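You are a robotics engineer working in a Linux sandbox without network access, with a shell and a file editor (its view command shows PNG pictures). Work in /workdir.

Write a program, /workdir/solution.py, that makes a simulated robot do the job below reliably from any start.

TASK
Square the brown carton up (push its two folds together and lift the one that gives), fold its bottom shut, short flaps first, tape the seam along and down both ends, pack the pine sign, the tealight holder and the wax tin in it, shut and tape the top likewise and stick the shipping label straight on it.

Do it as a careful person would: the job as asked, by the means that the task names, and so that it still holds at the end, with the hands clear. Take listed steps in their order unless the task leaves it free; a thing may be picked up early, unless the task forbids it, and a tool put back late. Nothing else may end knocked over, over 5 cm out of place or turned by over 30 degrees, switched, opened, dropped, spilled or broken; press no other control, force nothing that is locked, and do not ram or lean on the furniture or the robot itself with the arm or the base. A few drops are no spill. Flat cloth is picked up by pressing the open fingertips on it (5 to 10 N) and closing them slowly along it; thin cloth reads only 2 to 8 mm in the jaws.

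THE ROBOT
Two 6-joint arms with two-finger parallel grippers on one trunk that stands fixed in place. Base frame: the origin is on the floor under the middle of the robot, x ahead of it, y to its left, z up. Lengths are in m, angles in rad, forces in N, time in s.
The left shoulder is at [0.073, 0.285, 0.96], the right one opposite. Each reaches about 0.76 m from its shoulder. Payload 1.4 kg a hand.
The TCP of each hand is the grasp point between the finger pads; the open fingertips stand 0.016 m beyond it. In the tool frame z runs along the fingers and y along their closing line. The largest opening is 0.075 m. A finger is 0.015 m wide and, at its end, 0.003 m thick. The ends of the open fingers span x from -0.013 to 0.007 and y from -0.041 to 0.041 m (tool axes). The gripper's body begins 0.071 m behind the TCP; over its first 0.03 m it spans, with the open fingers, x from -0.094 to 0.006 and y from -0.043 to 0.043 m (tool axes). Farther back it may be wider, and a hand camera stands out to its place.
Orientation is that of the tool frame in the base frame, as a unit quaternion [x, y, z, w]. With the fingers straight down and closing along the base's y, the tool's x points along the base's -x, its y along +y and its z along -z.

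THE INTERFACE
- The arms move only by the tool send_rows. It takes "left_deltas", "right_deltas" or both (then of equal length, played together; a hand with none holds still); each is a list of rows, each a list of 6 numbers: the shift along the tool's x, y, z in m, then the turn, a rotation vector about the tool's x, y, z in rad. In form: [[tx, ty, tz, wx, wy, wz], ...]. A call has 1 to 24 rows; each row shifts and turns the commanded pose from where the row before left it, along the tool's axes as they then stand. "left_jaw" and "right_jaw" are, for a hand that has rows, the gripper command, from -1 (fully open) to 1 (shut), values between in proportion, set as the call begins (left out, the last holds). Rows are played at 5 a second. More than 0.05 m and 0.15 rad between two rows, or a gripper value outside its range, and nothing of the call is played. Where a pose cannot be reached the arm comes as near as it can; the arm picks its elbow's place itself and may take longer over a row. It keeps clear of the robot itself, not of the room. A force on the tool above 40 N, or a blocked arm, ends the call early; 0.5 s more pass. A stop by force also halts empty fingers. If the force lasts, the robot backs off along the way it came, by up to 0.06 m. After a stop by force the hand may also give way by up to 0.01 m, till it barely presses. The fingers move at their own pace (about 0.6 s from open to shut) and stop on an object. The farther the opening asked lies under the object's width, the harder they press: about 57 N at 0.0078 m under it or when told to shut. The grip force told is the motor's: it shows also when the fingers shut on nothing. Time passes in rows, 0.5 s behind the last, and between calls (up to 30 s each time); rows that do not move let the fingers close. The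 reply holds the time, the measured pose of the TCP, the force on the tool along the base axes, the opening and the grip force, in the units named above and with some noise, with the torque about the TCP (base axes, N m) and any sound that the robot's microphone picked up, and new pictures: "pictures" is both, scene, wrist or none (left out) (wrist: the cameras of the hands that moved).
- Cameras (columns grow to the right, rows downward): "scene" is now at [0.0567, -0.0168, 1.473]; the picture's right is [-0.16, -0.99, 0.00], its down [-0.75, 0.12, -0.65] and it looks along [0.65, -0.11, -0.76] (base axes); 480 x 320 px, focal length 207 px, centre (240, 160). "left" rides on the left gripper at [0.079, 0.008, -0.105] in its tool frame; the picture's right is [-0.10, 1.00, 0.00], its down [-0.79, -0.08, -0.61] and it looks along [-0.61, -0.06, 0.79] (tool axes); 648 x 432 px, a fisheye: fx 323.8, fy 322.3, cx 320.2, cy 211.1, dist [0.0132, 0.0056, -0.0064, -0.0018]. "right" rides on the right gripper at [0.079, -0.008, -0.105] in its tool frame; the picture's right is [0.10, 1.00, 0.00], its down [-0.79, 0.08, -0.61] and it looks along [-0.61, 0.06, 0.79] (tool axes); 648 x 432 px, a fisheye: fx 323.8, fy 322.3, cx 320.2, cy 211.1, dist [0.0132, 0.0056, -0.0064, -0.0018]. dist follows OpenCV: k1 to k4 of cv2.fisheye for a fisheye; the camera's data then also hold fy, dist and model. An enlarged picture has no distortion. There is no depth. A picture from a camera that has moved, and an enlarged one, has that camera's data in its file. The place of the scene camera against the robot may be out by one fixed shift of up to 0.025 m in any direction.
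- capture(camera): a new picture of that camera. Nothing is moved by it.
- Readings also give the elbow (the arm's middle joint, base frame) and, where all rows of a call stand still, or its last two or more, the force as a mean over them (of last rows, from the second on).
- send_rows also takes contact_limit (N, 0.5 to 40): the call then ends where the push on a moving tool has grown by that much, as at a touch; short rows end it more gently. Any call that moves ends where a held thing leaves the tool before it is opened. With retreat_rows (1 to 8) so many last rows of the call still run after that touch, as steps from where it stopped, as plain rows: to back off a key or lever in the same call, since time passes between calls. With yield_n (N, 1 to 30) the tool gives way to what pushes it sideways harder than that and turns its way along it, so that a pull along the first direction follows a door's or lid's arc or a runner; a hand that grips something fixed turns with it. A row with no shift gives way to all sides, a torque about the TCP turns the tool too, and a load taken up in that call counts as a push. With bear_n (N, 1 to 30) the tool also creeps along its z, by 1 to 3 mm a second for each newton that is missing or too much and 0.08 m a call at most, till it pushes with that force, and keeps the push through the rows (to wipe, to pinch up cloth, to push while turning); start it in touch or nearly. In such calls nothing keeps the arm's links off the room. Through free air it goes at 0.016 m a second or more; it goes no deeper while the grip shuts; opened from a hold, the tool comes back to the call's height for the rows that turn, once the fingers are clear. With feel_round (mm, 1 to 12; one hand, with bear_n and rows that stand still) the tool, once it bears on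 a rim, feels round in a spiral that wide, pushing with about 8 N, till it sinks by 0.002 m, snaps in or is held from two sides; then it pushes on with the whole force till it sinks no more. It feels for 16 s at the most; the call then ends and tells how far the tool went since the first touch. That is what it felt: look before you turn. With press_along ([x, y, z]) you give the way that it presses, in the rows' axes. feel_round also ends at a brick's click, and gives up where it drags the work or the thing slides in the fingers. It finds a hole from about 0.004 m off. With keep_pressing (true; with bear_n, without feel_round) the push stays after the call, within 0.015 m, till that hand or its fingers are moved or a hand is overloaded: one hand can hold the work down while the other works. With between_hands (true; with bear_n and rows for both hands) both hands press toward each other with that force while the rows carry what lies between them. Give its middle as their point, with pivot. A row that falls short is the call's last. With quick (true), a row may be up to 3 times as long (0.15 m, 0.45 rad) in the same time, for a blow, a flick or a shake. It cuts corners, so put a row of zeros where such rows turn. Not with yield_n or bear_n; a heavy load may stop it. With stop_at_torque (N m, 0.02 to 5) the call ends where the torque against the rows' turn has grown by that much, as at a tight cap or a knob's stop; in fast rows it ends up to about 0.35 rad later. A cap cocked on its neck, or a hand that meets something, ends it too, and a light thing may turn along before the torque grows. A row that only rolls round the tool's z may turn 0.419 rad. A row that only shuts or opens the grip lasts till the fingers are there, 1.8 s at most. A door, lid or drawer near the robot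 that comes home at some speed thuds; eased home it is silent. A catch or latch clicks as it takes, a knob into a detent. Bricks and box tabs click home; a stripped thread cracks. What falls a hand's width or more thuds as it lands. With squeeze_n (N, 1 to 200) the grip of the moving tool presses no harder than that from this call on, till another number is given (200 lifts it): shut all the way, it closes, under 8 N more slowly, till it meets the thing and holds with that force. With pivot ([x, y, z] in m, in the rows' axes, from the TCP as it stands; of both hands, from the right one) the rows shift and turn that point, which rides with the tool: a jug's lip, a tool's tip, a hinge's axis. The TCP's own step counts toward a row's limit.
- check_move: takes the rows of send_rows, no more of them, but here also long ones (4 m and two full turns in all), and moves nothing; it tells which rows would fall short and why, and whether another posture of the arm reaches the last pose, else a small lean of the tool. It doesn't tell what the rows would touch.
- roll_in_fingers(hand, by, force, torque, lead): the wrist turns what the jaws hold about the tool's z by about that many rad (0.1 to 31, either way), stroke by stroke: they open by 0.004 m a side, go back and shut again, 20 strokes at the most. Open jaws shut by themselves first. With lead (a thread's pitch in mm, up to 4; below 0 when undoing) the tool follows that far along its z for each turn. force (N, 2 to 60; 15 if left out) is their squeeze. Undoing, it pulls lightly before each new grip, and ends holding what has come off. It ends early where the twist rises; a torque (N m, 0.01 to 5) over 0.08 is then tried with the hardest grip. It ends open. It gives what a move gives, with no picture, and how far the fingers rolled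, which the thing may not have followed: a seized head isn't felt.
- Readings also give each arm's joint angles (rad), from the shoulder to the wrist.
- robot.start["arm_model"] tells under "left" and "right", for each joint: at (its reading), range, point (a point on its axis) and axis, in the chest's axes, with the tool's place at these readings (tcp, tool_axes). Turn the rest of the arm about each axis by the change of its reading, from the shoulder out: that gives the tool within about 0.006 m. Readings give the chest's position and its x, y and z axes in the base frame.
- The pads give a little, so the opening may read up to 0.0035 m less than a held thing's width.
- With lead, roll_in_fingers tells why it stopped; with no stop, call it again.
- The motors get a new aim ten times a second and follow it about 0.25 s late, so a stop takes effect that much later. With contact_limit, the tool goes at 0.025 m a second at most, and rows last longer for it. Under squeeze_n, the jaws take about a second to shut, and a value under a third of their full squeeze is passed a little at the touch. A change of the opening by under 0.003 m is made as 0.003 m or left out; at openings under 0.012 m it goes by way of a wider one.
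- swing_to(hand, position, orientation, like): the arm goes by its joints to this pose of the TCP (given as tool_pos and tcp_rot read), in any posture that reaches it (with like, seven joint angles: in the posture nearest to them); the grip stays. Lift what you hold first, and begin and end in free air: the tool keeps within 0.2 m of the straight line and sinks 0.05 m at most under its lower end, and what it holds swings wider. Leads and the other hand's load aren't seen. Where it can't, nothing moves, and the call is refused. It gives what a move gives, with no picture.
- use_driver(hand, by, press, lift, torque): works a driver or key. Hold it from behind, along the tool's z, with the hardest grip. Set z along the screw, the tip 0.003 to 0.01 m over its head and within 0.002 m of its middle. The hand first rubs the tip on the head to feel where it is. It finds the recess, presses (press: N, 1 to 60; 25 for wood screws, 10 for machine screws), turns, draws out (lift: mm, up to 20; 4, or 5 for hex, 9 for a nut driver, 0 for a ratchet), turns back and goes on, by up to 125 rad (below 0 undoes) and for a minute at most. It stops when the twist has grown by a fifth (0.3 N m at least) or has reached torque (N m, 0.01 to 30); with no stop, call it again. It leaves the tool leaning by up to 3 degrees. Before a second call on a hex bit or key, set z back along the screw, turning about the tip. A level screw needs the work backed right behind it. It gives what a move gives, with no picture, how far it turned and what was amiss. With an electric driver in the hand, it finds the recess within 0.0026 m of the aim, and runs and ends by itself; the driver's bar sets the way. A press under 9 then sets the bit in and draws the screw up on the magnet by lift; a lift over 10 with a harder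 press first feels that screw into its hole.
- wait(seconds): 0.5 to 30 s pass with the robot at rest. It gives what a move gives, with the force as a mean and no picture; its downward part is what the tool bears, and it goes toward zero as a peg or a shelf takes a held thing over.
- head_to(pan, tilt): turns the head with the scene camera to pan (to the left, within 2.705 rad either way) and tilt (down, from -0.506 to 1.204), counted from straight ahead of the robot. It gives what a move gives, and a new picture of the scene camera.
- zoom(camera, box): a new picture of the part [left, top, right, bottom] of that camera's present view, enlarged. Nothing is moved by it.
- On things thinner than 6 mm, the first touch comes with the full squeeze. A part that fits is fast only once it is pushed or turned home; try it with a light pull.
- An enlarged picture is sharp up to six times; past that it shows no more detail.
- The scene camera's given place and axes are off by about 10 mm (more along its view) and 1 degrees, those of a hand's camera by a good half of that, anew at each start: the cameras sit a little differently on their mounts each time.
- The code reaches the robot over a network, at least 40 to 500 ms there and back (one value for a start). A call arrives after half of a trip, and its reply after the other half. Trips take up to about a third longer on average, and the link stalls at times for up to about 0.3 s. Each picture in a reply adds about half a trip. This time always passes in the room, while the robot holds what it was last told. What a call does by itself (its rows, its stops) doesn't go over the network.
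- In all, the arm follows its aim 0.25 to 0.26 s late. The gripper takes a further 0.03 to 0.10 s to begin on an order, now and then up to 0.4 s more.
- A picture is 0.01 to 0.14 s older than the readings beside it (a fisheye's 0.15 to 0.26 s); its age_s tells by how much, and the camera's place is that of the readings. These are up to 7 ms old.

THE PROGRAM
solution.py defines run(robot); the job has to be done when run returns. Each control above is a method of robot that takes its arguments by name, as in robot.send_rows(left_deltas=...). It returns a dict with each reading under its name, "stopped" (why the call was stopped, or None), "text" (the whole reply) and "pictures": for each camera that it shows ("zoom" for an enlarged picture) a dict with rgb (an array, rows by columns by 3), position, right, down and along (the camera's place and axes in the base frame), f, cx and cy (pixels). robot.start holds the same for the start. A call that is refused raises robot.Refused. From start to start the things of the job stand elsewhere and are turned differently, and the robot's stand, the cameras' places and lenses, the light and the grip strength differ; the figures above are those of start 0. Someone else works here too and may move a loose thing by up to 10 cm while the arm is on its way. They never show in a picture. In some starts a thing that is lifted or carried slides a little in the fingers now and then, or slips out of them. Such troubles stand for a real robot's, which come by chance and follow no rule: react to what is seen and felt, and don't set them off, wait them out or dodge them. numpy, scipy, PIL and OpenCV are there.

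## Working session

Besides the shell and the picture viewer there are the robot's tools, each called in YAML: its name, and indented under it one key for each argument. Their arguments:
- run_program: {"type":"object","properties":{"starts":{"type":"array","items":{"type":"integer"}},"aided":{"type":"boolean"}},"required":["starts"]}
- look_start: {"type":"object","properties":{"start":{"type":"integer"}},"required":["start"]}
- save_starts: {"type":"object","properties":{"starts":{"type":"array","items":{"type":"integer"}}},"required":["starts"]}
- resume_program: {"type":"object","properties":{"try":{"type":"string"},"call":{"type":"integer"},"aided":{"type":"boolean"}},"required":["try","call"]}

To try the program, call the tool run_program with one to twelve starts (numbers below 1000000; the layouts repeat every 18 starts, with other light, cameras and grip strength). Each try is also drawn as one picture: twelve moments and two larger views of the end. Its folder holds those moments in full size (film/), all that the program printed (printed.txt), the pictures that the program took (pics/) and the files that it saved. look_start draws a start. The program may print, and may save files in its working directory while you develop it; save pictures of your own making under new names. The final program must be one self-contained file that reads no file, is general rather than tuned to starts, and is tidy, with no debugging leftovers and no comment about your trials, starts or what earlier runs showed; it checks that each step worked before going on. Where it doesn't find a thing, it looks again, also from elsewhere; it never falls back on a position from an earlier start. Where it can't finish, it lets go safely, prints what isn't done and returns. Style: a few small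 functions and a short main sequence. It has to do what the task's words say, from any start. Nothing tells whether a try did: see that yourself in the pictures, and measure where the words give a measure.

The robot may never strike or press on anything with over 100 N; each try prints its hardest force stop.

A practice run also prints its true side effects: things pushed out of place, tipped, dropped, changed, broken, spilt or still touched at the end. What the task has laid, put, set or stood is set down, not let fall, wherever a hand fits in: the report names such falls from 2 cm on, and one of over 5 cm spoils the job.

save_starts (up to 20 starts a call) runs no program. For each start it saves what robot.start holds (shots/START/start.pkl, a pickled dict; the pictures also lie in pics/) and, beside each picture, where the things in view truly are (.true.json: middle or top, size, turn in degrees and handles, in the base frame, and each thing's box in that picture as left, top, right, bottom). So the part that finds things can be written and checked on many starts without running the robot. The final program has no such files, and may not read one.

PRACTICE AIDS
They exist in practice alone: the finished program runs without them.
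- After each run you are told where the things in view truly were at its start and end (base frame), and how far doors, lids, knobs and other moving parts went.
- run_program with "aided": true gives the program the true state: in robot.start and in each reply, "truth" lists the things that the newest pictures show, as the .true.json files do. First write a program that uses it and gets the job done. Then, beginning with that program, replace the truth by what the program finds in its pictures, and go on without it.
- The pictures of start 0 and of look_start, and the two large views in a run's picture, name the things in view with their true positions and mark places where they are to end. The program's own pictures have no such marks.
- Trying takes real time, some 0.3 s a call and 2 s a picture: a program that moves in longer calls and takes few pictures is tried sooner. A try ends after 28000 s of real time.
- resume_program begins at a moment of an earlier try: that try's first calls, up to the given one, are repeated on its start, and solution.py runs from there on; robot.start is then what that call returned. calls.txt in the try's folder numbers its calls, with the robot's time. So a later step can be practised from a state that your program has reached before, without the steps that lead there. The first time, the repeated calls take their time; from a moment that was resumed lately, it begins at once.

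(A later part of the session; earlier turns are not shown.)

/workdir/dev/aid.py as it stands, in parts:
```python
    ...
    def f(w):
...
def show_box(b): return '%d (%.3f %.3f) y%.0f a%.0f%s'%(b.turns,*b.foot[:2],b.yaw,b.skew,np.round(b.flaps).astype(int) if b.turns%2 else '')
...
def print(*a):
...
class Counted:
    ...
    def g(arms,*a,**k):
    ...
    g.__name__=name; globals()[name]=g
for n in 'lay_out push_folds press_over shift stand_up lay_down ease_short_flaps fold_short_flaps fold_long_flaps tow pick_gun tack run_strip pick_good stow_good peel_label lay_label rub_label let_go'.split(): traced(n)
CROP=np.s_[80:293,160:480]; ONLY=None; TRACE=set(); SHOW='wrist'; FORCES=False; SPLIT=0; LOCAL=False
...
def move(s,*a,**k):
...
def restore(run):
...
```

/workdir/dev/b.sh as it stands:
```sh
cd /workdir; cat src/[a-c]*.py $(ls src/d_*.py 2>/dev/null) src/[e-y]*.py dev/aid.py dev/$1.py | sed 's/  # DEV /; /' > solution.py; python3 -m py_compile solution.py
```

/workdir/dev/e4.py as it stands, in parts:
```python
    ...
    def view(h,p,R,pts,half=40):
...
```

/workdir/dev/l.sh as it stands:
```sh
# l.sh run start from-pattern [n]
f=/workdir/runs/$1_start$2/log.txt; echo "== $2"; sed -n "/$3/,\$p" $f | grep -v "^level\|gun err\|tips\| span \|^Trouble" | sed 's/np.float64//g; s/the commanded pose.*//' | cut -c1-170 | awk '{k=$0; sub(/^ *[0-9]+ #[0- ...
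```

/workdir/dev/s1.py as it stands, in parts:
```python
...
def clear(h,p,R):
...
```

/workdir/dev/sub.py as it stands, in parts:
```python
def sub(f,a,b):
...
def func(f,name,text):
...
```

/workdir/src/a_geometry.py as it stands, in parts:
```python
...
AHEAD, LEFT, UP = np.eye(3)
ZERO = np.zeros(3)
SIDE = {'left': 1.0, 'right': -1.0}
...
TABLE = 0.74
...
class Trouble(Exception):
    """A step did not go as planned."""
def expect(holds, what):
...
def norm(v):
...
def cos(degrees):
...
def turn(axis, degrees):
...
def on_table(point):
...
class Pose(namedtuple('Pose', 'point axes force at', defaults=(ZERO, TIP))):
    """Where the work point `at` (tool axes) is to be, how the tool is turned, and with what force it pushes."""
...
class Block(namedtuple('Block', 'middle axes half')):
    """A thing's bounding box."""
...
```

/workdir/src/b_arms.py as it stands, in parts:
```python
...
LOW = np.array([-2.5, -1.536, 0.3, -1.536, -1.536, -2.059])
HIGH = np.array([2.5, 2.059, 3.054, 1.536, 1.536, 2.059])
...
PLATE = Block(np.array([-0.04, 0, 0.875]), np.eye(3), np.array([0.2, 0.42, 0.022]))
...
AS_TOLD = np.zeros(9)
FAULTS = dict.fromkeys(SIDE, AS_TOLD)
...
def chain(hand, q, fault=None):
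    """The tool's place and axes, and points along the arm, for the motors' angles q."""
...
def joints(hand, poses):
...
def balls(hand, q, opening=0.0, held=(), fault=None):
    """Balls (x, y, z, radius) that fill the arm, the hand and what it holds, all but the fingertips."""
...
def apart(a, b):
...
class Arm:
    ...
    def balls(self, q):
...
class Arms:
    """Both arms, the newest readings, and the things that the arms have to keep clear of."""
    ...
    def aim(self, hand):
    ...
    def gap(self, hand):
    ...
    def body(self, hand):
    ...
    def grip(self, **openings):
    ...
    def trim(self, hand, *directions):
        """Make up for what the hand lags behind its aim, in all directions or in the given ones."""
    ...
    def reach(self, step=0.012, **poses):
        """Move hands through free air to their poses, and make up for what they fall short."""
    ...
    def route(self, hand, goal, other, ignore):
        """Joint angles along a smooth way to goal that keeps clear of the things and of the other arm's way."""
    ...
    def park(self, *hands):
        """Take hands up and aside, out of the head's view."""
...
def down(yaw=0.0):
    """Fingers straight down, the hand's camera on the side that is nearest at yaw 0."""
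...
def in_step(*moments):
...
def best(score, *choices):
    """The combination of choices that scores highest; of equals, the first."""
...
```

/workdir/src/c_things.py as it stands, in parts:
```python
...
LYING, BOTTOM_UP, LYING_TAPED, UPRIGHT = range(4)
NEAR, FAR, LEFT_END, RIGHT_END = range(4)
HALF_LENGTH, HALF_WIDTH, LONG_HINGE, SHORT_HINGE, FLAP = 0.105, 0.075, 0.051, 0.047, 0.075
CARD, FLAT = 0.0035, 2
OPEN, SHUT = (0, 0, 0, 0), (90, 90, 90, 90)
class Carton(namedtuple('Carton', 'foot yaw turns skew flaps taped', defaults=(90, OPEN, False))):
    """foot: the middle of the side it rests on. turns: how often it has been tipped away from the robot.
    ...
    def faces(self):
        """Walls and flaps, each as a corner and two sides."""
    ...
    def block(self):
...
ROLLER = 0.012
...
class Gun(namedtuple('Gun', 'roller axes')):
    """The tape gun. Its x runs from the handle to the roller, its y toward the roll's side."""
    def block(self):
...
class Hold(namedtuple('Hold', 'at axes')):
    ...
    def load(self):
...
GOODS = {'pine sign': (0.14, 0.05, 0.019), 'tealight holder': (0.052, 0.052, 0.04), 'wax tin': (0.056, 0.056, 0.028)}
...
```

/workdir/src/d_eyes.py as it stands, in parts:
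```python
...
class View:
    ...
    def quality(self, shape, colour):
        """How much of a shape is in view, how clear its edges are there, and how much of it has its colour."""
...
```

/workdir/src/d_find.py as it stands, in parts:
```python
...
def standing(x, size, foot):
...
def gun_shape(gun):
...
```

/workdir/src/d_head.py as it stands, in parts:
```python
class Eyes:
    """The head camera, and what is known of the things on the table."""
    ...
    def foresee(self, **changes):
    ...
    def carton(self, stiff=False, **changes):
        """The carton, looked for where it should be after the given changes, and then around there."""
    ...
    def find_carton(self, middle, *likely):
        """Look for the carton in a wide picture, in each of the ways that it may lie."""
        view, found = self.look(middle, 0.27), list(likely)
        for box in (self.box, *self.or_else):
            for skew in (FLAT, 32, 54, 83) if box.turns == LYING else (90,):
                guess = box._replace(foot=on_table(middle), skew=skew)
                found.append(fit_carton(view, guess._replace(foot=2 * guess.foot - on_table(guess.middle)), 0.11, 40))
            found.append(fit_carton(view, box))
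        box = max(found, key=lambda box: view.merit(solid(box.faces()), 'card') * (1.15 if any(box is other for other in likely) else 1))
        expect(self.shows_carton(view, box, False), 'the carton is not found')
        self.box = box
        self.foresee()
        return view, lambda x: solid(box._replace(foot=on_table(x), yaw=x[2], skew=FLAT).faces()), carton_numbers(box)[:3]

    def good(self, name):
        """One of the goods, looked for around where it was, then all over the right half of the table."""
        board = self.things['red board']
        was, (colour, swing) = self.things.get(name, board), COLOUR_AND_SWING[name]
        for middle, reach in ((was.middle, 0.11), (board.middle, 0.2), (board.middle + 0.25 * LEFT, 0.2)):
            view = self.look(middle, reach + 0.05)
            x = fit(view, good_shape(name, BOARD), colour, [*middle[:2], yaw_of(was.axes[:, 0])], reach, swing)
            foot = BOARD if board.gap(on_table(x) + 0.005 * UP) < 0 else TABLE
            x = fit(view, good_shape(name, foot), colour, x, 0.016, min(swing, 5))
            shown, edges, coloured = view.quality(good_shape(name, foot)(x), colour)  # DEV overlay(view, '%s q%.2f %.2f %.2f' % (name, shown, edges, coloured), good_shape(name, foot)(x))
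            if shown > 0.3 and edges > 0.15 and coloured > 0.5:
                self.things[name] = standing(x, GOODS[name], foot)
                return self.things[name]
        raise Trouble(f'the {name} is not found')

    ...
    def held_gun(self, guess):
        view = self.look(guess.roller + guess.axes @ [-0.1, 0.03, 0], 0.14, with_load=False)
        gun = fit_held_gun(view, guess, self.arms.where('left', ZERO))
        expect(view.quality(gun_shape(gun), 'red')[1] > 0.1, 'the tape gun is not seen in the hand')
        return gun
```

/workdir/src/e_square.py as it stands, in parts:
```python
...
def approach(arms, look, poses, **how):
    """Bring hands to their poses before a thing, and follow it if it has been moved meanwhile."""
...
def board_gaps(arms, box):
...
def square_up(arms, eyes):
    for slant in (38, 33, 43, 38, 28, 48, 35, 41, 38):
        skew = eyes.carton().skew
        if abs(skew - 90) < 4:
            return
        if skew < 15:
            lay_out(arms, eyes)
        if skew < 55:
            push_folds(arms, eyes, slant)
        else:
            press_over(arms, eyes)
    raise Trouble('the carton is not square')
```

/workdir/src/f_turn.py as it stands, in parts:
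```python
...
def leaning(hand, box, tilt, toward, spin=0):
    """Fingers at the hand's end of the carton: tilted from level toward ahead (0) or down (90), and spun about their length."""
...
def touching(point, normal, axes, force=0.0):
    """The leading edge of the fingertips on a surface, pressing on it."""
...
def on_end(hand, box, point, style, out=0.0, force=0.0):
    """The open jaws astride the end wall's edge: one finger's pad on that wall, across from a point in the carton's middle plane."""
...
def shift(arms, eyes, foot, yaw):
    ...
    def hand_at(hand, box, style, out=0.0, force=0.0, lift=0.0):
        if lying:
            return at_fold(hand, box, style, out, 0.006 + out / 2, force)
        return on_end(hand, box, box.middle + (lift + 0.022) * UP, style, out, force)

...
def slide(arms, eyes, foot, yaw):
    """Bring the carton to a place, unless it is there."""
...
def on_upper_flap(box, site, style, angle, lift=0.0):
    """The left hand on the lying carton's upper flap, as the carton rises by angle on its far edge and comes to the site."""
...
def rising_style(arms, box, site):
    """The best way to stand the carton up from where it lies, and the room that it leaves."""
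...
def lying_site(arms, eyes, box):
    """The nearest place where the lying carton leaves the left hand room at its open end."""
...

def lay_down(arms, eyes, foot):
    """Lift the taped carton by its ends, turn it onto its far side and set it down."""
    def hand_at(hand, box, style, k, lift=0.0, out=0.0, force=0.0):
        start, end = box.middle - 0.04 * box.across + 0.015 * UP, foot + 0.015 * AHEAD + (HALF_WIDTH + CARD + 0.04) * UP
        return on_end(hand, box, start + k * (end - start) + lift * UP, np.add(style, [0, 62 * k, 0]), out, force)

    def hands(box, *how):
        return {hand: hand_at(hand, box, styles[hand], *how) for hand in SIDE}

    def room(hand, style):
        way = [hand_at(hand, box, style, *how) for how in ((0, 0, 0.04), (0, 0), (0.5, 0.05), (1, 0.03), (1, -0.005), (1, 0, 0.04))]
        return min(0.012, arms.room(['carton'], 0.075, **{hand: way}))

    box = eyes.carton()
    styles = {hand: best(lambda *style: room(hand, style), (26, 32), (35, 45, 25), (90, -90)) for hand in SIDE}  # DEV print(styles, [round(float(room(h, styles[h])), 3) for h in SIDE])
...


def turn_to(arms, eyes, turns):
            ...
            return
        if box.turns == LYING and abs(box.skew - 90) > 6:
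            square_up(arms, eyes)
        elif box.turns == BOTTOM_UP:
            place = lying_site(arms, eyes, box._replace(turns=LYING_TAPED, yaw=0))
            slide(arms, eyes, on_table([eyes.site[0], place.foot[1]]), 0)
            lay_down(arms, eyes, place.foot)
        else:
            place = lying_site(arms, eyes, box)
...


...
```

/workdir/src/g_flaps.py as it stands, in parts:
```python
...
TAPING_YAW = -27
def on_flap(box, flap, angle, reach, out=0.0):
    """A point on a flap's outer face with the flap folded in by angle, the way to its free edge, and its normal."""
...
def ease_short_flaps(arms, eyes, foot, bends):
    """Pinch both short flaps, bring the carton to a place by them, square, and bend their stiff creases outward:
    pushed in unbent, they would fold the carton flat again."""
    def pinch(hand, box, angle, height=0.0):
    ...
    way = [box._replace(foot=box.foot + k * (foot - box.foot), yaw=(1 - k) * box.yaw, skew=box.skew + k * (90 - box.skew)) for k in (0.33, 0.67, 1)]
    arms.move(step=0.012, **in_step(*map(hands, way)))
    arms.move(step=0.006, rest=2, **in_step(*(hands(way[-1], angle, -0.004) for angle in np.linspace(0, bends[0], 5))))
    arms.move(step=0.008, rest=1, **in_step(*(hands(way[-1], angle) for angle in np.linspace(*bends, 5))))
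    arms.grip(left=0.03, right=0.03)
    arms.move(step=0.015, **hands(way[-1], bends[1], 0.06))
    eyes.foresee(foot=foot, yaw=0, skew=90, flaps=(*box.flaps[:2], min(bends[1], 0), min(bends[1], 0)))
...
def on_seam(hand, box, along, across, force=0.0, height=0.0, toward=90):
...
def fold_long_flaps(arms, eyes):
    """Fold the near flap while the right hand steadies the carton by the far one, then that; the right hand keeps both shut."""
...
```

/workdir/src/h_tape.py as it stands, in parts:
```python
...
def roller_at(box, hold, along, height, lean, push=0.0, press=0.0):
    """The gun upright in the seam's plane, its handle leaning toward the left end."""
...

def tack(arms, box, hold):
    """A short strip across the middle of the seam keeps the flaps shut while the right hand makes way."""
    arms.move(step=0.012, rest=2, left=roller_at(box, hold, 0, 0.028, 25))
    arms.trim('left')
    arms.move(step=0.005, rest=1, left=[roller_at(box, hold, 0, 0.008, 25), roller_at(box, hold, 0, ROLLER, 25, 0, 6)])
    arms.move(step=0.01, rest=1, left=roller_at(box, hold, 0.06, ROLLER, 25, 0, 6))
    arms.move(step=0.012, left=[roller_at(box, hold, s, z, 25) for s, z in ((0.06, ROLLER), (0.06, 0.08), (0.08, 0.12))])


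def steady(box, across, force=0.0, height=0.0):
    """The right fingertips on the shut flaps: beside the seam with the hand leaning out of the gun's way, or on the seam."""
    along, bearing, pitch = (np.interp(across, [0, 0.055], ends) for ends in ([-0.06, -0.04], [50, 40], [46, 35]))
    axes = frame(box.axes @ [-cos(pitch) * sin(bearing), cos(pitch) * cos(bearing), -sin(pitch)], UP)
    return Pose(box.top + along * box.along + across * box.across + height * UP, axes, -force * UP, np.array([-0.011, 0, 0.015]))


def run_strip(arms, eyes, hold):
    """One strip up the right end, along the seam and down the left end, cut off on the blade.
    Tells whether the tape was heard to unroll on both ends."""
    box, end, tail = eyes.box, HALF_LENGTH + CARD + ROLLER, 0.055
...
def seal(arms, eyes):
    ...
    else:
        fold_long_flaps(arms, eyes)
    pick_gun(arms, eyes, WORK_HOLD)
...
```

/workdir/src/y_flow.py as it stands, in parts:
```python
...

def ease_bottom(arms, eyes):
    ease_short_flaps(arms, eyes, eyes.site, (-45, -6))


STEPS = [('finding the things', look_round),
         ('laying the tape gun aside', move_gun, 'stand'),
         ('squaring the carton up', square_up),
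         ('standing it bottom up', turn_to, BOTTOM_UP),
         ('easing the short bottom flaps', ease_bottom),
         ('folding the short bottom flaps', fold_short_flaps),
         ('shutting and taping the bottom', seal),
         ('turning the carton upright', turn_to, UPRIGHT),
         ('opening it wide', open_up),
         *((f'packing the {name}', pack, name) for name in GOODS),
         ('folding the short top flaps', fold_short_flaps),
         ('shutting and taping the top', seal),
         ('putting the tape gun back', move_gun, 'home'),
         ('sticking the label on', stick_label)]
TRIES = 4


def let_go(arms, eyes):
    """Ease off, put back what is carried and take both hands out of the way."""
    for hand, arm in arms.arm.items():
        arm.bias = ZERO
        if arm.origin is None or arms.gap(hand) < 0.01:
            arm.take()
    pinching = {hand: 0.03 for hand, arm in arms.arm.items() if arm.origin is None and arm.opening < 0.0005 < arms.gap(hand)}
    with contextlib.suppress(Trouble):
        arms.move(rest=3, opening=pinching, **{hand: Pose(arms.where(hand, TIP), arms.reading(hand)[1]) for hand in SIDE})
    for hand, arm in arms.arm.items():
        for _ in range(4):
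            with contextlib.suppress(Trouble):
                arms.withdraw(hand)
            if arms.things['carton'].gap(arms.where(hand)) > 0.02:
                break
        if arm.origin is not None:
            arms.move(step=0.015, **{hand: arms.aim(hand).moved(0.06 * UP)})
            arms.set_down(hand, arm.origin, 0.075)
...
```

resume_program:
  try: "147_start10"
  call: 212
  aided: true

```text
start 10: the program ran to its end; ended at 438 s after 56 calls; force stops 0; side effects: order carton back bottom is still touched; order carton right bottom is still touched; order carton left bottom is still touched; picture: runs/148_start10/film.png
truly, at the start (base frame, m): pine sign middle [0.325, -0.369, 0.764], turned 123.0 degrees; brown carton inside top [0.357, 0.189, 0.818], turned -96.0 degrees; tealight holder middle [0.402, -0.265, 0.775], turned 117.0 degrees; wax tin middle [0.452, -0.349, 0.769], turned 121.0 degrees; shipping label middle [0.493, 0.548, 0.83], turned -93.0 degrees; brown carton left bottom flap middle [0.32, 0.223, 0.748], turned to 0.0 degrees (shut 90.0, open 0.0); brown carton left wall middle [0.405, 0.214, 0.748], turned to 2.0 degrees (shut 90.0, open 0.0); brown carton front bottom flap middle [0.313, 0.194, 0.742], turned to 0.0 degrees (shut 90.0, open 0.0); brown carton left top flap middle [0.489, 0.205, 0.748], turned to 0.0 degrees (shut 90.0, open 0.0); red tape gun middle [0.414, 0.412, 0.784], turned -3.0 degrees; brown carton front top flap middle [0.49, 0.175, 0.742], turned to 0.0 degrees (shut 90.0, open 0.0); brown carton back bottom flap middle [0.297, 0.045, 0.751], turned to 0.0 degrees (shut 90.0, open 0.0); brown carton back wall middle [0.386, 0.035, 0.751], turned to 178.0 degrees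 (shut 90.0, open 0.0); brown carton back top flap middle [0.474, 0.026, 0.751], turned to 0.0 degrees (shut 90.0, open 0.0); black work board middle [0.424, 0.48, 0.747], turned -93.0 degrees; carton leaflet middle [0.643, 0.098, 0.873], turned -90.0 degrees
truly, at the end (base frame, m): brown carton middle [0.291, 0.134, 0.886], turned -87.0 degrees; pine sign middle [0.321, -0.386, 0.764], turned 118.0 degrees; brown carton inside top [0.366, 0.146, 0.932], turned -87.0 degrees; tealight holder middle [0.314, -0.243, 0.768], turned 81.0 degrees; wax tin middle [0.449, -0.376, 0.769], turned 116.0 degrees; shipping label middle [0.493, 0.548, 0.83], turned -93.0 degrees; brown carton right bottom flap middle [0.337, -0.013, 1.002], turned to -2.4 degrees (shut 90.0, open 0.0); brown carton left bottom flap middle [0.326, 0.191, 0.962], turned to 12.2 degrees (shut 90.0, open 0.0); brown carton right wall middle [0.342, -0.028, 0.918], turned to 35.2 degrees (shut 90.0, open 0.0); brown carton back bottom flap middle [0.383, 0.035, 0.999], turned to -0.4 degrees (shut 90.0, open 0.0); brown carton front bottom flap middle [0.278, 0.149, 0.972], turned to -14.8 degrees (shut 90.0, open 0.0); brown carton left wall middle [0.336, 0.181, 0.879], turned to 35.2 degrees (shut 90.0, open 0.0); brown carton back wall middle [0.387, 0.019, 0.911], turned to 144.8 degrees (shut 90.0, open 0.0); brown carton right top flap middle [0.339, -0.049, 0.836], turned to -13.2 degrees (shut 90.0, open 0.0); brown carton back top flap middle [0.383, 0.002, 0.824], turned to 11.0 degrees (shut 90.0, open 0.0); brown carton left top flap middle [0.335, 0.162, 0.796], turned to 7.7 degrees (shut 90.0, open 0.0)
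truly, parts that move: brown carton left bottom flap turns from 90 (shut) to 0 (open) degrees: 0 at the start, -44.2 to 27.5 on the way, 12.2 at the end; brown carton left wall turns from 90 (shut) to 0 (open) degrees: 2 at the start, 2 to 135 on the way, 35.2 at the end; brown carton front bottom flap turns from 90 (shut) to 0 (open) degrees: 0 at the start, -30 to 1.5 on the way, -14.8 at the end; brown carton left top flap turns from 90 (shut) to 0 (open) degrees: 0 at the start, 0 to 7.8 on the way, 7.7 at the end; brown carton front top flap turns from 90 (shut) to 0 (open) degrees: 0 at the start, -28.8 to 4.3 on the way, -18.9 at the end; brown carton back bottom flap turns from 90 (shut) to 0 (open) degrees: 0 at the start, -8.7 to 14.3 on the way, -0.4 at the end; brown carton back wall turns from 90 (shut) to 0 (open) degrees: 178 at the start, 45 to 178 on the way, 144.8 at the end; brown carton back top flap turns from 90 (shut) to 0 (open) degrees: 0 at the start, 0 to 31.5 on the way, 11 at the end
#267 TROUBLE the carton is not found
```

```bash
cd /workdir && head -9 runs/148_start10/log.txt | cut -c1-190;  python dev/oo.py 148 3 0.9 10:215-223
```

```text
 392 #212 > fold_short_flaps
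 392 #213 BOX 1 (0.377 0.027) y3 a87[  1  -1 -12 -12]
 402 #219  .reach L(3 0 1) R(-1 -1 -1) T 1 (0.377 0.025) y2 a87[  1  -3 -14 -14] in (-98 126 -2)(38 -92 -4) (-100 -122 1)(38 93 4)
 403 #221  .fold_ L(5 1 5) R(1 0 0) T 1 (0.372 0.024) y10 a81[ 1 -3 -1  1] in (-97 107 16)(39 -91 -15) (-102 -103 -11)(39 91 13)
 404 #223  .fold_ L(10 7 5) R(1 -10 -5) T 1 (0.364 0.034) y70 a49[  1  -2 -11  -5] OFF 3 -0 0.003 in (-88 20 56)(55 -28 -79) (-92 -40 -70)(46 35 82)
 405 #225  .fold_ L(7 4 -6) R(0 5 8) T 1 (0.362 0.026) y71 a37[  1  -8 -11  -4] in (-78 10 53)(63 -24 -74) (-64 -36 -54)(69 25 68)
 407 #227  .fold_ L(6 -9 -13) R(16 15 9) T 1 (0.342 0.052) y19 a20[-11   0  12   1] OFF 8 -3 0.004 in (-77 22 29)(77 -64 -10) (-42 -98 -17)(69 68 24)
 408 #229  .fold_ L(-7 -6 -23) R(15 14 2) T 1 (0.361 0.056) y12 a12[-18   6  18  -5] OFF 10 -2 0.000 in (-76 20 15)(77 -64 5) (-39 -96 -24)(75 63 19)
 409 #231  .fold_ L(-11 -2 -34) R(16 12 -4) T 1 (0.366 0.056) y12 a12[-20   8  20  -6] OFF 10 -1 -0.002 in (-74 21 14)(77 -64 7) (-34 -96 -29)(78 60 19)
6
```

```bash
cd /workdir && sh dev/l.sh 147 0 "STEP 3" 12 | cut -c1-120; sh dev/l.sh 147 14 "#173 > press" 8 | cut -c1-120; grep -n "#18[0-2] \|#19[01] " runs/147_start14/log.txt | cut -c1-120; cat > dev/st.py <<'E'
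exec(open('/workdir/dev/off.py').read())
import types
def state(run,call):
    st=pickle.load(open(f'/workdir/runs/{run}/s_{call}.pkl','rb')); s0=pickle.load(open('/workdir/shots/0/start.pkl','rb'))
    arms=Arms(types.SimpleNamespace(start=dict(s0))); e=Eyes(None,arms); FAULTS.update(st['faults']); e.__dict__.update(st['e']); e.box=Carton(*e.box); e.lying_gun=Gun(*e.lying_gun)
    arms.things.update({k:Block(*t) for k,t in st['things'].items()}); e.gun_places={k:Gun(*v) for k,v in st['more'].items()}
    for i,h in enumerate(SIDE):
        a=arms.arm[h]; a.__dict__.update(st['arm'][h]); a.aim=Pose(*a.aim); tcp,R,_=chain(h,st['q'][6*i:6*i+6],AS_TOLD); arms.reply[h+'_tool_pos']=tcp; arms.reply[h+'_tcp_rot']=Rot.from_matrix(R).as_quat()
    return arms,e
def why(arms,hand,poses,ignore=('carton',),opening=0):
    q,m=joints(hand,poses); b=balls(hand,q,opening,arms.arm[hand].held); lim=np.minimum(q-LOW,HIGH-q).min(0); n=balls(hand,q,opening,fault=AS_TOLD)
    out={'J%d'%(lim.argmin()+1):lim.min()/6,'reach':m.min()/6+1e-6,'table':(b[...,2]-TABLE-b[...,3]).min(),'plate':(PLATE.gap(b[...,:3])-b[...,3]).min(),'nplate':(PLATE.gap(n[...,:3])-n[...,3]).min(),'self':apart(b[...,:2,:],b[...,11:,:]).min()}
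    out.update({n:(t.gap(b[...,:3])-b[...,3]).min() for n,t in arms.things.items() if n not in ignore}); k=min(out,key=out.get); return '%s %.0f'%(k[:6],1000*out[k])
def to_faces(box,b):
    F=box.faces(); d=b[...,None,:3]-F[:,0]; u=np.clip((d*F[:,1]).sum(-1)/(F[:,1]**2).sum(-1),0,1); v=np.clip((d*F[:,2]).sum(-1)/(F[:,2]**2).sum(-1),0,1)
    return norm(d-u[...,None]*F[:,1]-v[...,None]*F[:,2])-b[...,None,3]
E
cat > dev/t1.py <<'E'
exec(open('/workdir/dev/st.py').read())
import os
c=max(k for k in (int(f[2:-4]) for f in os.listdir('runs/147_start0') if f.startswith('s_')) if k<172)
arms,e=state('147_start0',c); box=e.box; style=rising_style(arms,box,e.site)[0]; print(c,show_box(box),style,arms.aim('left').point)
arms.arm['left'].opening=0.075
for back in (0.06,0.1):
  goal=on_upper_flap(box,e.site,style,0,0.02).back(back)
  q=arms.route('left',goal,np.repeat(arms.body('right')[None],17,0),()); g=to_faces(box,arms.arm['left'].balls(q))
  print(np.round(1000*g.min((1,2))).astype(int),g.min(2).argmin(1)[-6:],why(arms,'left',[goal],opening=0.075))
E
python dev/t1.py
```

```text
== 0
 285 #156 STEP 3 standing it bottom up
 285 #157 BOX 0 (0.378 -0.142) y-1 a94 TRUE 0 (0.378 -0.133) y-1 a91
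 285 #157 > shift
{'left': (10, 45), 'right': (10, 45)} [0.012, 0.012]
 285 #158 BOX 0 (0.378 -0.142) y-1 a94 TRUE 0 (0.378 -0.133) y-1 a91
 291 #160 BOX 0 (0.378 -0.141) y-1 a94 TRUE 0 (0.378 -0.133) y-1 a91
 300 #166 BOX 0 (0.419 -0.122) y3 a89
 300 #166 > stand_up
((0.025, 30), (0.01961869090826878))
 312 #172 BOX 0 (0.404 -0.111) y7 a89 TRUE 0 (0.385 -0.110) y8 a91 OFF -15 -1 Q 0.77 0.06 0.91
 312 #173 BOX 0 (0.404 -0.111) y7 a89 TRUE 0 (0.385 -0.110) y8 a91 OFF -15 -1 Q 0.78 0.07 0.92
#173 T turn_to>stand_up>approach>carton_place>carton>find_carton: the carton is not found
== 14
 345 #173 > press_over
 370 #182 BOX 0 (0.347 -0.134) y-17 a84 TRUE 0 (0.339 -0.154) y-16 a92
 370 #182 > press_over
 370 #183 BOX 0 (0.347 -0.134) y-17 a84 TRUE 0 (0.339 -0.154) y-16 a92
 395 #191 BOX 0 (0.346 -0.135) y-16 a85 TRUE 0 (0.339 -0.155) y-16 a93
 395 #191 > press_over
 395 #192 BOX 0 (0.346 -0.135) y-16 a85 TRUE 0 (0.339 -0.155) y-16 a93
 419 #200 BOX 0 (0.345 -0.136) y-16 a85 TRUE 0 (0.338 -0.155) y-16 a93
27: 370 #182 BOX 0 (0.347 -0.134) y-17 a84 TRUE 0 (0.339 -0.154) y-16 a92
28: 370 #182 > press_over
31: 395 #191 BOX 0 (0.346 -0.135) y-16 a85 TRUE 0 (0.339 -0.155) y-16 a93
32: 395 #191 > press_over
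166 0 (0.419 -0.122) y3 a89 (0.025, 30) [0.416 0.038 0.777]
[ 23  27  31  44  61  74  85  93  98 101 101  96  87  72  50  20  19] [30 30 30 30 30 30] plate 9
[23 32 39 45 56 65 68 70 69 66 60 53 46 38 30 29 38] [30 30 30 30 30 30] nplate -3
```

```bash
cd /workdir && python dev/oo.py 147 3 0.9 14:172,182,209 0:156,157,166; cat src/d_find.py | sed -n '/^def fit(/,/^def good_shape/p' | head -70
```

```text
6
def fit(view, shape, colour, guess, reach, swing):
    """(x, y, yaw) of a thing of a known shape and colour."""
    paint = view.paint(colour)
    x = view.search(shape, np.array(guess, float), paint, reach, swing, max(0.004, reach / 8))[0]
    x = view.search(shape, x, paint, max(0.006, reach / 8), min(swing, 4), 0.003, 2)[0]
    return view.refine(shape, x, [0.01, 0.01, 3])


def fit_carton(view, box, reach=0.024, swing=10, stiff=False):
    """The carton near a guess; a stiff one keeps its skew and its flaps."""
    shape, paint = carton_shape(box), view.paint('card')

    def varied(x, index, values):
        return [np.concatenate([x[:index], [value], x[index + 1:]]) for value in values]

    def sharpness(x):
        return view.match(Sketch(shape(x), view.eye), paint * (box.turns == LYING), 1)[0]

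    shears, folds = (box.turns in ways and not (stiff or box.taped) for ways in ((LYING, BOTTOM_UP), (BOTTOM_UP, UPRIGHT)))
    x = view.search(shape, carton_numbers(box), paint, reach, swing, 0.008 if reach < 0.05 else 0.012)[0]
    if shears:
        skews = (FLAT, 13, 22, 32, 43, 54, 65, 75, 83, 90, 98, 108) if box.turns == LYING else (68, 75, 82, 90, 98)
        tries = varied(x, 3, [skew for skew in skews if abs(skew - box.skew) < 25])
        x = max((view.search(shape, t, paint, 0.016, 0 if box.turns == LYING else 5) for t in tries), key=lambda found: found[1])[0]
    x = view.search(shape, x, paint, 0.008, 4, 0.004, 2)[0]
    spread = [0.01, 0.01, 3, *np.where([shears and x[3] > FLAT] + [folds] * 4, 4, 1e-3)]
    x = view.refine(shape, x, spread)
    if shears and box.turns == LYING and x[3] > 50:
        skews = np.add.outer([x[3], 180 - x[3]], np.arange(-9, 10, 1.5)).flat
        x = max((t + np.pad(0.15 * (cos(t[3]) - cos(x[3])) * yawed(x[2])[:2, 1], (0, 6)) for t in varied(x, 3, skews)), key=sharpness)
    elif folds:
        for index, (guess, most) in enumerate(zip(box.flaps, (97, 97, 112, 112)), 4):
            x = max(varied(x, index, range(-45, most, 3)), key=lambda t: sharpness(t) - 0.0006 * min(abs(t[index] - guess), 35))
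    return carton_of(box, view.refine(shape, x, spread, (2, 2)))


def fit_held_gun(view, gun, grip):
    """The gun near a guess, which is off mainly by a turn about the grip."""
    def turned(x):
        spin = Rot.from_rotvec(x[3:]).as_matrix()
        return Gun(grip + x[:3] + spin @ (gun.roller - grip), spin @ gun.axes)

    def shape(x):
        return gun_shape(turned(x))

    paint, swings = view.paint('red'), np.arange(-0.2, 0.21, 0.05)
    tries = [np.concatenate([ZERO, gun.axes @ [0, a, b]]) for a in swings for b in swings[2:-2]]
    x = max(tries, key=lambda x: view.match(Sketch(shape(x), view.eye), paint, 5)[0])
    return turned(view.refine(shape, x, [0.003, 0.003, 0.003, 0.05, 0.05, 0.05]))


def plate_offset(view):
    """How far ahead of its place the edge of the robot's own plate seems to lie."""
    offsets = np.arange(-0.05, 0.05, 0.001)
    grid = PLATE_EDGE + offsets[:, None, None] * AHEAD + np.linspace(0, 0.35, 30)[:, None] * LEFT
    return offsets[np.cumsum(view.sample(view.colour('grey'), view.project(grid)).mean(1) - 0.6).argmax()]


def calibrate(sights, mount):
    """The camera's mount that fits best to things of known size and height; a sight is (view, shape, (x, y, yaw))."""
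    numbers = np.concatenate([mount / MOUNT_SPREAD, np.zeros(3 * len(sights))])

    def shapes(numbers):
        for (view, shape, x), change in zip(sights, numbers[6:].reshape(-1, 3)):
            view.remount(numbers[:6] * MOUNT_SPREAD)
            yield view, shape(x + change * [0.05, 0.05, 5])

    for reach in (6, 5, 4, 3, 2, 2):
        misses = [view.sightings(shape, reach, 0.008) for view, shape in shapes(numbers)]
        numbers = adjust(lambda numbers: np.concatenate([miss(shape) for miss, (_, shape) in zip(misses, shapes(numbers))]), numbers)
```

View /workdir/pics/a.png

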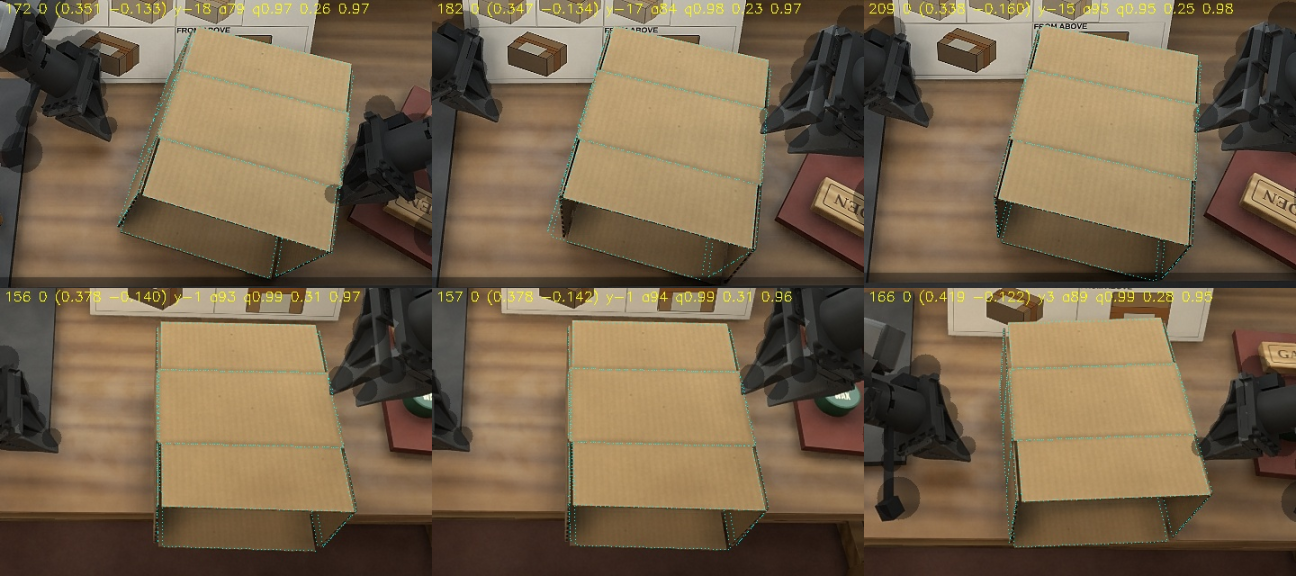

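```bash
cd /workdir && cat > dev/t1.py <<'E'
exec(open('/workdir/dev/sub.py').read())
G='src/g_flaps.py'
sub(G,'''    """Pinch both short flaps, bring the carton to a place by them, square, and bend their stiff creases outward:
    pushed in unbent, they would fold the carton flat again."""''','''    """Pinch both short flaps, bring the carton to a place by them, lean it over if it is askew, and bend their
    stiff creases outward: pushed in unbent, they would fold the carton flat again."""''')
sub(G,'''    arms.move(step=0.012, **in_step(*map(hands, way)))
''','''    arms.move(step=0.012, **in_step(*map(hands, way)))
    if box.skew < 86:
        for leans, rest in (((14, 28, 42, 55), 6), ((42, 28, 14, 0), 0)):
            arms.move(step=0.008, rest=rest, **in_step(*(hands(way[-1]._replace(yaw=-lean / 2, skew=90 + lean)) for lean in leans)))
''')
func(G,'fold_short_flaps','''
def ease_bottom(arms, eyes):
    ease_short_flaps(arms, eyes, eyes.site, (-45, -6))


def fold_short_flaps(arms, eyes):
    """Bend both short flaps right down into the carton, so that they stay down when let go.
    The first push is brisk and made with spread fingers, so that the carton does not slip out sideways."""
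    def finger(hand, box, angle, force=0.0, out=0.0):
        point, _, normal = on_flap(box, LEFT_END if hand == 'left' else RIGHT_END, angle, np.interp(angle, [0, 60, 150], [0.062, 0.055, 0.045]), out)
        tilt = np.interp(angle, [0, 60, 90, 135, 150, 180], [29, 41, 50, 58, 64, 89])
        return touching(point, normal, leaning(hand, box._replace(yaw=box.yaw + box.skew - 90), tilt, 90), force)

    def hands(box, *how):
        return {hand: finger(hand, box, *how) for hand in SIDE}

    for _ in range(4):
        box = eyes.carton()
        start = min(box.flaps[LEFT_END], box.flaps[RIGHT_END])
        if start > 88:
            return
        if abs(box.skew - 90) > 6 and max(box.flaps) < 30:
            ease_bottom(arms, eyes)
            continue
        start = min(start, 45)
        box = approach(arms, eyes.carton_place, lambda box: hands(box, start, 0, 0.025), opening=0.06)
        arms.reach(**hands(box, start, 0, 0.004))
        eyes.or_else = [box]
        box = box._replace(yaw=box.yaw + (box.skew - 90) / 2, skew=90)
        arms.move(step=0.045, **in_step(hands(box, (start + 62) / 2, 2.4), hands(box, 62, 4.5)))
        arms.move(step=0.01, opening=0, **in_step(*(hands(box, a, 3) for a in range(75, 151, 15))))
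        for hand in SIDE:
            arms.move(step=0.01, rest=2, **{hand: [finger(hand, box, a, 4) for a in (165, 178)]})
            arms.move(step=0.012, **{hand: [finger(hand, box, a, 3) for a in (165, 150)]})
        arms.move(step=0.015, **in_step(*(hands(box, a) for a in (135, 120, 105, 90, 75)), hands(box, 45, 0, 0.035)))
        eyes.foresee(yaw=box.yaw, skew=90, flaps=(0, 0, 97, 97))
    raise Trouble('the short flaps do not stay down')
''')
func(G,'tow','''
def tow(arms, eyes):
    """Pinch the standing carton's far flap and slide the carton by it to where it is taped."""
    def pinch(box, force=ZERO, lift=0.0):
        point = on_flap(box, FAR, angle, 0.058 + lift, -0.002)[0] - 0.045 * box.along
        return Pose(point, turn(box.along, -angle) @ leaning('right', box, tilt, 90), force, ZERO)

    angle, tilt = eyes.box.flaps[FAR], np.interp(max(eyes.box.foot[0], eyes.site[0]), [0.37, 0.45], [42, 28])
    held = box = approach(arms, eyes.carton_place, lambda box: dict(right=pinch(box, lift=0.045)), opening=np.interp(angle, [20, 50], [0.05, 0.035]))
    arms.reach(right=pinch(box))
    arms.grip(right=0)
    expect(0.0005 < arms.gap('right') < 0.008, 'the far flap is not between the fingers')
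    for _ in range(3):
        held = held._replace(foot=held.foot + eyes.site - box.foot, yaw=held.yaw + TAPING_YAW - box.yaw)
        arms.move(step=0.012, rest=1, right=pinch(held, -2 * UP))
        box = eyes.carton(stiff=True, foot=eyes.site, yaw=TAPING_YAW)
        if norm(box.foot - eyes.site) < 0.01 and abs(box.yaw - TAPING_YAW) < 3:
            break
    arms.move(rest=3, opening=0.03, right=pinch(held))
    arms.move(step=0.015, right=pinch(held, lift=0.055))
''')
func(G,'fold_long_flaps','''
def crease_long_flaps(arms, eyes):
    """Fold both long flaps down at once, so that the two pushes cancel. They spring back half way."""
    def finger(hand, box, angle, share=0.0, out=0.0, height=0.0):
        flap = NEAR if hand == 'left' else FAR
        point, _, normal = on_flap(box, flap, max(angle, box.flaps[flap]), 0.062, out + 0.004 * cos(angle) ** 2)
        along, toward = SIDE[hand] * np.interp(angle, [45, 90], [0, 0.025]), 45 + angle / 4 if hand == 'left' else 88
        force = share * np.clip((angle - box.flaps[flap]) / 5, 0, 7)
        return Pose(point + along * box.along + height * UP, leaning(hand, box, 42, toward), -force * normal, np.array([0, 0, 0.016]))

    def hands(box, *how):
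        return {hand: finger(hand, box, *how) for hand in SIDE}

    box = approach(arms, eyes.carton_place, lambda box: hands(box, 0, 0, 0.025, 0.04), opening=0)
    arms.move(step=0.015, **hands(box, 0, 0, 0.025))
    arms.reach(**hands(box, 0, 0, 0.006))
    eyes.or_else = [box]
    arms.move(step=0.03, rest=1, **in_step(*(hands(box, angle, 1) for angle in (12, 24, 36, 52, 68))))
    arms.move(step=0.008, rest=3, **in_step(*(hands(box, angle, 1) for angle in (80, 90))))
    box = box._replace(flaps=OPEN)
    arms.move(step=0.012, **in_step(hands(box, 75, 0.5), hands(box, 55), hands(box, 50, 0, 0.02, 0.03)))
    eyes.foresee(flaps=(54, 54, 92, 92))


def shut_long_flaps(arms, eyes):
    """Crease the long flaps, and hold them shut with the right hand, one finger on each, near the carton's end."""
    def fingers(box, *how):
        return on_seam('right', box, -0.072, 0, *how)

    for _ in range(5):
        box = eyes.carton()
        if norm(box.foot - eyes.site) > 0.025 or abs(box.yaw - TAPING_YAW) > 7:
            tow(arms, eyes)
        elif min(box.flaps[:2]) < 42:
            crease_long_flaps(arms, eyes)
        else:
            arms.park('left')
            box = approach(arms, eyes.carton_place, lambda box: dict(right=fingers(box, 0, 0.07)), opening=0.056)
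            arms.reach(right=fingers(box, 0, 0.046))
            arms.move(step=0.008, rest=1, opening=0.044, right=[fingers(box, 3, 0.03), fingers(box, 10, 0.015), fingers(box, 16)])
            arms.trim('right', box.across, box.along)
            arms.move(rest=2, right=fingers(box, 17))
            return expect(min(eyes.carton(flaps=SHUT).flaps[:2]) > 75, 'the long flaps are not shut')
    raise Trouble('the long flaps are not creased')
''')
sub('src/y_flow.py','''def ease_bottom(arms, eyes):
    ease_short_flaps(arms, eyes, eyes.site, (-45, -6))


''','')
sub('src/y_flow.py','''    pinching =''','''    arms.things['carton'] = eyes.box.block()._replace(half=eyes.box.block().half + 0.02)
    pinching =''')
H='src/h_tape.py'
sub(H,"        fold_long_flaps(arms, eyes)","        shut_long_flaps(arms, eyes)")
func(H,'tack','''
def tack(arms, box, hold):
    """A short strip across the middle of the seam keeps the flaps shut while the right hand makes way.
    Tells whether the tape was heard to unroll."""
    def roller(along, *how):
        return roller_at(box, hold, along, *how)

    arms.move(step=0.012, rest=2, left=roller(0, 0.028, 25))
    arms.trim('left')
    for press in (7, 10, 13):
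        arms.heard.clear()
        arms.move(step=0.005, rest=1, left=[roller(0, 0.008, 25), roller(0, ROLLER - 0.004, 25, 0, press)])
        arms.move(step=0.01, rest=1, left=roller(0.06, ROLLER - 0.004, 25, 0, press))
        if 'rip' in arms.heard:
            break
        arms.move(step=0.015, left=[roller(0.06, 0.028, 25), roller(0, 0.028, 25)])
    arms.move(step=0.012, left=[roller(0.06, ROLLER, 25), roller(0.06, 0.08, 25), roller(0.08, 0.12, 25)])
    return 'rip' in arms.heard
''')
sub(H,'''        tack(arms, box, hold)
''','''        expect(tack(arms, box, hold), 'the tape does not take hold')
''')
D='src/d_head.py'
sub(D,"edges > 0.15 and coloured > 0.5:\n                self.things[name] = standing(x, GOODS","edges > 0.15 and coloured > 0.33:\n                self.things[name] = standing(x, GOODS")
sub(D,"expect(view.quality(gun_shape(gun), 'red')[1] > 0.1,","expect(self.arms.gap('left') > 0.012 and view.quality(gun_shape(gun), 'red')[1] > 0.05,")
sub(D,"for skew in (FLAT, 32, 54, 83) if box.turns == LYING else (90,):","for skew in {LYING: (FLAT, 32, 54, 83), BOTTOM_UP: (90, 45)[:1 + (max(box.flaps) < 30)]}.get(box.turns, [90]):")
sub('src/d_find.py',"else (68, 75, 82, 90, 98)","else (25, 35, 45, 55, 65, 75, 82, 90, 98, 110)")
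sub('src/e_square.py',"if abs(skew - 90) < 4:","if abs(skew - 90) < 8:")
F='src/f_turn.py'
sub(F,"abs(box.skew - 90) > 6:","abs(box.skew - 90) > 12:")
sub(F,"style, out, 0.006 + out / 2, force)","style, out, (0.003 if hand == 'left' else 0.02) + out / 2, force)")
func(F,'lay_down','''
def tipping(hand, box, foot, style, k, lift=0.0, out=0.0, force=0.0):
    """A hand on the standing carton's end wall, when the carton is part k of the way to lying at foot."""
    start, end = box.middle - 0.04 * box.across + 0.015 * UP, foot + 0.015 * AHEAD + (HALF_WIDTH + CARD + 0.04) * UP
    return on_end(hand, box, start + k * (end - start) + lift * UP, np.add(style, [0, 62 * k, 0]), out, force)


def tipping_styles(arms, box, foot):
    """The best way for each hand to lay the carton down, and the room that they leave."""
    def room(hand, style):
        way = [tipping(hand, box, foot, style, *how) for how in ((0, 0, 0.04), (0, 0), (0.5, 0.05), (1, 0.03), (1, -0.005), (1, 0, 0.04))]
        return min(0.012, arms.room(['carton'], 0.075, **{hand: way}))

    styles = {hand: best(lambda *style: room(hand, style), (26, 32, 20), (35, 45, 25, 55), (90, -90)) for hand in SIDE}
    return styles, min(room(*item) for item in styles.items())


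def lay_down(arms, eyes):
    """Bring the taped carton to where the hands have room, lift it by its ends, turn it onto its far side and set it down."""
    def standing_at(x):
        return eyes.box._replace(foot=on_table([x, foot[1]]), yaw=0)

    def merit(x):
        return min(tipping_styles(arms, standing_at(x), foot)[1], board_gaps(arms, standing_at(x))[2] - 0.01) - 0.02 * x

    def hands(box, *how):
        return {hand: tipping(hand, box, foot, styles[hand], *how) for hand in SIDE}

    foot = lying_site(arms, eyes, eyes.box._replace(turns=LYING_TAPED, yaw=0)).foot
    slide(arms, eyes, standing_at(*best(merit, eyes.site[0] + np.arange(0, 0.07, 0.015))).foot, 0)
    styles = tipping_styles(arms, eyes.box, foot)[0]  # DEV print(tipping_styles(arms, eyes.box, foot))
    box = approach(arms, eyes.carton_place, lambda box: hands(box, 0, 0, 0.045), opening=0.075)
    arms.move(step=0.01, rest=1, **hands(box, 0, 0, 0.012))
    for hand in SIDE:
        arms.trim(hand, box.across, UP)
    arms.move(step=0.006, rest=2, **in_step(hands(box, 0, 0, -0.004), hands(box, 0, 0, 0, 9)))
    eyes.or_else = [box, box._replace(foot=foot, turns=LYING_TAPED)]
    arms.move(step=0.008, **in_step(*(hands(box, k, lift, 0, 9) for k, lift in ((0.1, 0.025), (0.3, 0.05), (0.55, 0.062), (0.8, 0.06), (1, 0.045)))))
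    arms.move(step=0.005, rest=1, **hands(box, 1, -0.008, 0, 6))
    arms.move(step=0.012, **in_step(hands(box, 1), hands(box, 1, 0.005, 0.05)))
    eyes.foresee(foot=foot, turns=LYING_TAPED)
''')
sub(F,'''            place = lying_site(arms, eyes, box._replace(turns=LYING_TAPED, yaw=0))
            slide(arms, eyes, on_table([eyes.site[0], place.foot[1]]), 0)
            lay_down(arms, eyes, place.foot)
''','''            lay_down(arms, eyes)
''')
sub('dev/aid.py',"fold_long_flaps tow","shut_long_flaps crease_long_flaps tow")
exec(open('/workdir/dev/st.py').read())
arms,e=state('147_start14',385); foot=lying_site(arms,e,e.box._replace(turns=LYING_TAPED,yaw=0)).foot; print(foot,e.site)
for x in e.site[0]+np.arange(0,0.07,0.015):
    b=e.box._replace(foot=on_table([x,foot[1]]),yaw=0); print(round(x,3),tipping_styles(arms,b,foot),np.round(board_gaps(arms,b),3))
E
python dev/t1.py; cat > dev/m3.py <<'E'
TRACE={'crease_long_flaps','shut_long_flaps','fold_short_flaps','ease_short_flaps'}; SHOW='zoom'; TRIES=1
def main(arms,eyes):
    restore('147')
    ease_bottom(arms,eyes); fold_short_flaps(arms,eyes); shut_long_flaps(arms,eyes)
E
sh dev/b.sh m3
```

```text
[ 0.37 -0.04  0.74] [ 0.35 -0.01  0.74]
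0.35 ({'left': (20, 35, -90), 'right': (20, 35, 90)}, np.float64(-0.0041774531905798065)) [0.073 0.161 0.074]
0.365 ({'left': (26, 35, -90), 'right': (20, 35, 90)}, np.float64(0.01082704523868138)) [0.073 0.161 0.059]
0.38 ({'left': (26, 35, -90), 'right': (26, 35, 90)}, 0.012) [0.073 0.163 0.044]
0.395 ({'left': (26, 35, -90), 'right': (26, 35, 90)}, 0.012) [0.073 0.166 0.029]
0.41 ({'left': (26, 35, -90), 'right': (26, 35, 90)}, 0.012) [0.072 0.171 0.015]
```

resume_program:
  try: "147_start10"
  call: 198
  aided: true

```text
start 10: the program ran to its end; ended at 483 s after 84 calls; force stops 0; side effects: order carton back bottom is still touched; order carton front bottom is still touched; picture: runs/149_start10/film.png
truly, at the start (base frame, m): pine sign middle [0.325, -0.369, 0.764], turned 123.0 degrees; brown carton inside top [0.357, 0.189, 0.818], turned -96.0 degrees; tealight holder middle [0.402, -0.265, 0.775], turned 117.0 degrees; wax tin middle [0.452, -0.349, 0.769], turned 121.0 degrees; shipping label middle [0.493, 0.548, 0.83], turned -93.0 degrees; brown carton left bottom flap middle [0.32, 0.223, 0.748], turned to 0.0 degrees (shut 90.0, open 0.0); brown carton left wall middle [0.405, 0.214, 0.748], turned to 2.0 degrees (shut 90.0, open 0.0); brown carton front bottom flap middle [0.313, 0.194, 0.742], turned to 0.0 degrees (shut 90.0, open 0.0); brown carton left top flap middle [0.489, 0.205, 0.748], turned to 0.0 degrees (shut 90.0, open 0.0); red tape gun middle [0.414, 0.412, 0.784], turned -3.0 degrees; brown carton front top flap middle [0.49, 0.175, 0.742], turned to 0.0 degrees (shut 90.0, open 0.0); brown carton back bottom flap middle [0.297, 0.045, 0.751], turned to 0.0 degrees (shut 90.0, open 0.0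); brown carton back wall middle [0.386, 0.035, 0.751], turned to 178.0 degrees (shut 90.0, open 0.0); brown carton back top flap middle [0.474, 0.026, 0.751], turned to 0.0 degrees (shut 90.0, open 0.0); black work board middle [0.424, 0.48, 0.747], turned -93.0 degrees; carton leaflet middle [0.643, 0.098, 0.873], turned -90.0 degrees
truly, at the end (base frame, m): brown carton middle [0.309, 0.068, 0.866], turned -122.0 degrees; pine sign middle [0.321, -0.386, 0.764], turned 118.0 degrees; brown carton inside top [0.374, 0.027, 0.911], turned -122.0 degrees; tealight holder middle [0.314, -0.243, 0.768], turned 81.0 degrees; wax tin middle [0.449, -0.376, 0.769], turned 116.0 degrees; shipping label middle [0.493, 0.548, 0.83], turned -93.0 degrees; brown carton right bottom flap middle [0.337, -0.035, 0.91], turned to 94.6 degrees (shut 90.0, open 0.0); brown carton right wall middle [0.315, -0.066, 0.866], turned to 87.4 degrees (shut 90.0, open 0.0); brown carton back bottom flap middle [0.403, 0.001, 0.917], turned to 90.4 degrees (shut 90.0, open 0.0); brown carton front bottom flap middle [0.341, 0.048, 0.917], turned to 90.4 degrees (shut 90.0, open 0.0); brown carton back wall middle [0.435, -0.02, 0.866], turned to 92.6 degrees (shut 90.0, open 0.0); brown carton right top flap middle [0.315, -0.065, 0.781], turned to 1.0 degrees (shut 90.0, open 0.0); brown carton left bottom flap middle [0.407, 0.083, 0.911], turned to 92.7 degrees (shut 90.0, open 0.0); brown carton back top flap middle [0.434, -0.019, 0.778], turned to 1.3 degrees (shut 90.0, open 0.0); brown carton front top flap middle [0.309, 0.068, 0.778], turned to 1.1 degrees (shut 90.0, open 0.0); brown carton left wall middle [0.429, 0.114, 0.866], turned to 87.4 degrees (shut 90.0, open 0.0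)
truly, parts that move: brown carton left bottom flap turns from 90 (shut) to 0 (open) degrees: 0 at the start, -44.4 to 172 on the way, 92.7 at the end; brown carton left wall turns from 90 (shut) to 0 (open) degrees: 2 at the start, 2 to 135 on the way, 87.4 at the end; brown carton front bottom flap turns from 90 (shut) to 0 (open) degrees: 0 at the start, -1.8 to 90.4 on the way, 90.4 at the end; brown carton left top flap turns from 90 (shut) to 0 (open) degrees: 0 at the start, 0 to 1.5 on the way, 0.9 at the end; brown carton front top flap turns from 90 (shut) to 0 (open) degrees: 0 at the start, 0 to 4.3 on the way, 1.1 at the end; brown carton back bottom flap turns from 90 (shut) to 0 (open) degrees: 0 at the start, -8.7 to 90.4 on the way, 90.4 at the end; brown carton back wall turns from 90 (shut) to 0 (open) degrees: 178 at the start, 45 to 178 on the way, 92.6 at the end; brown carton back top flap turns from 90 (shut) to 0 (open) degrees: 0 at the start, 0 to 1.3 on the way, 1.3 at the end
```

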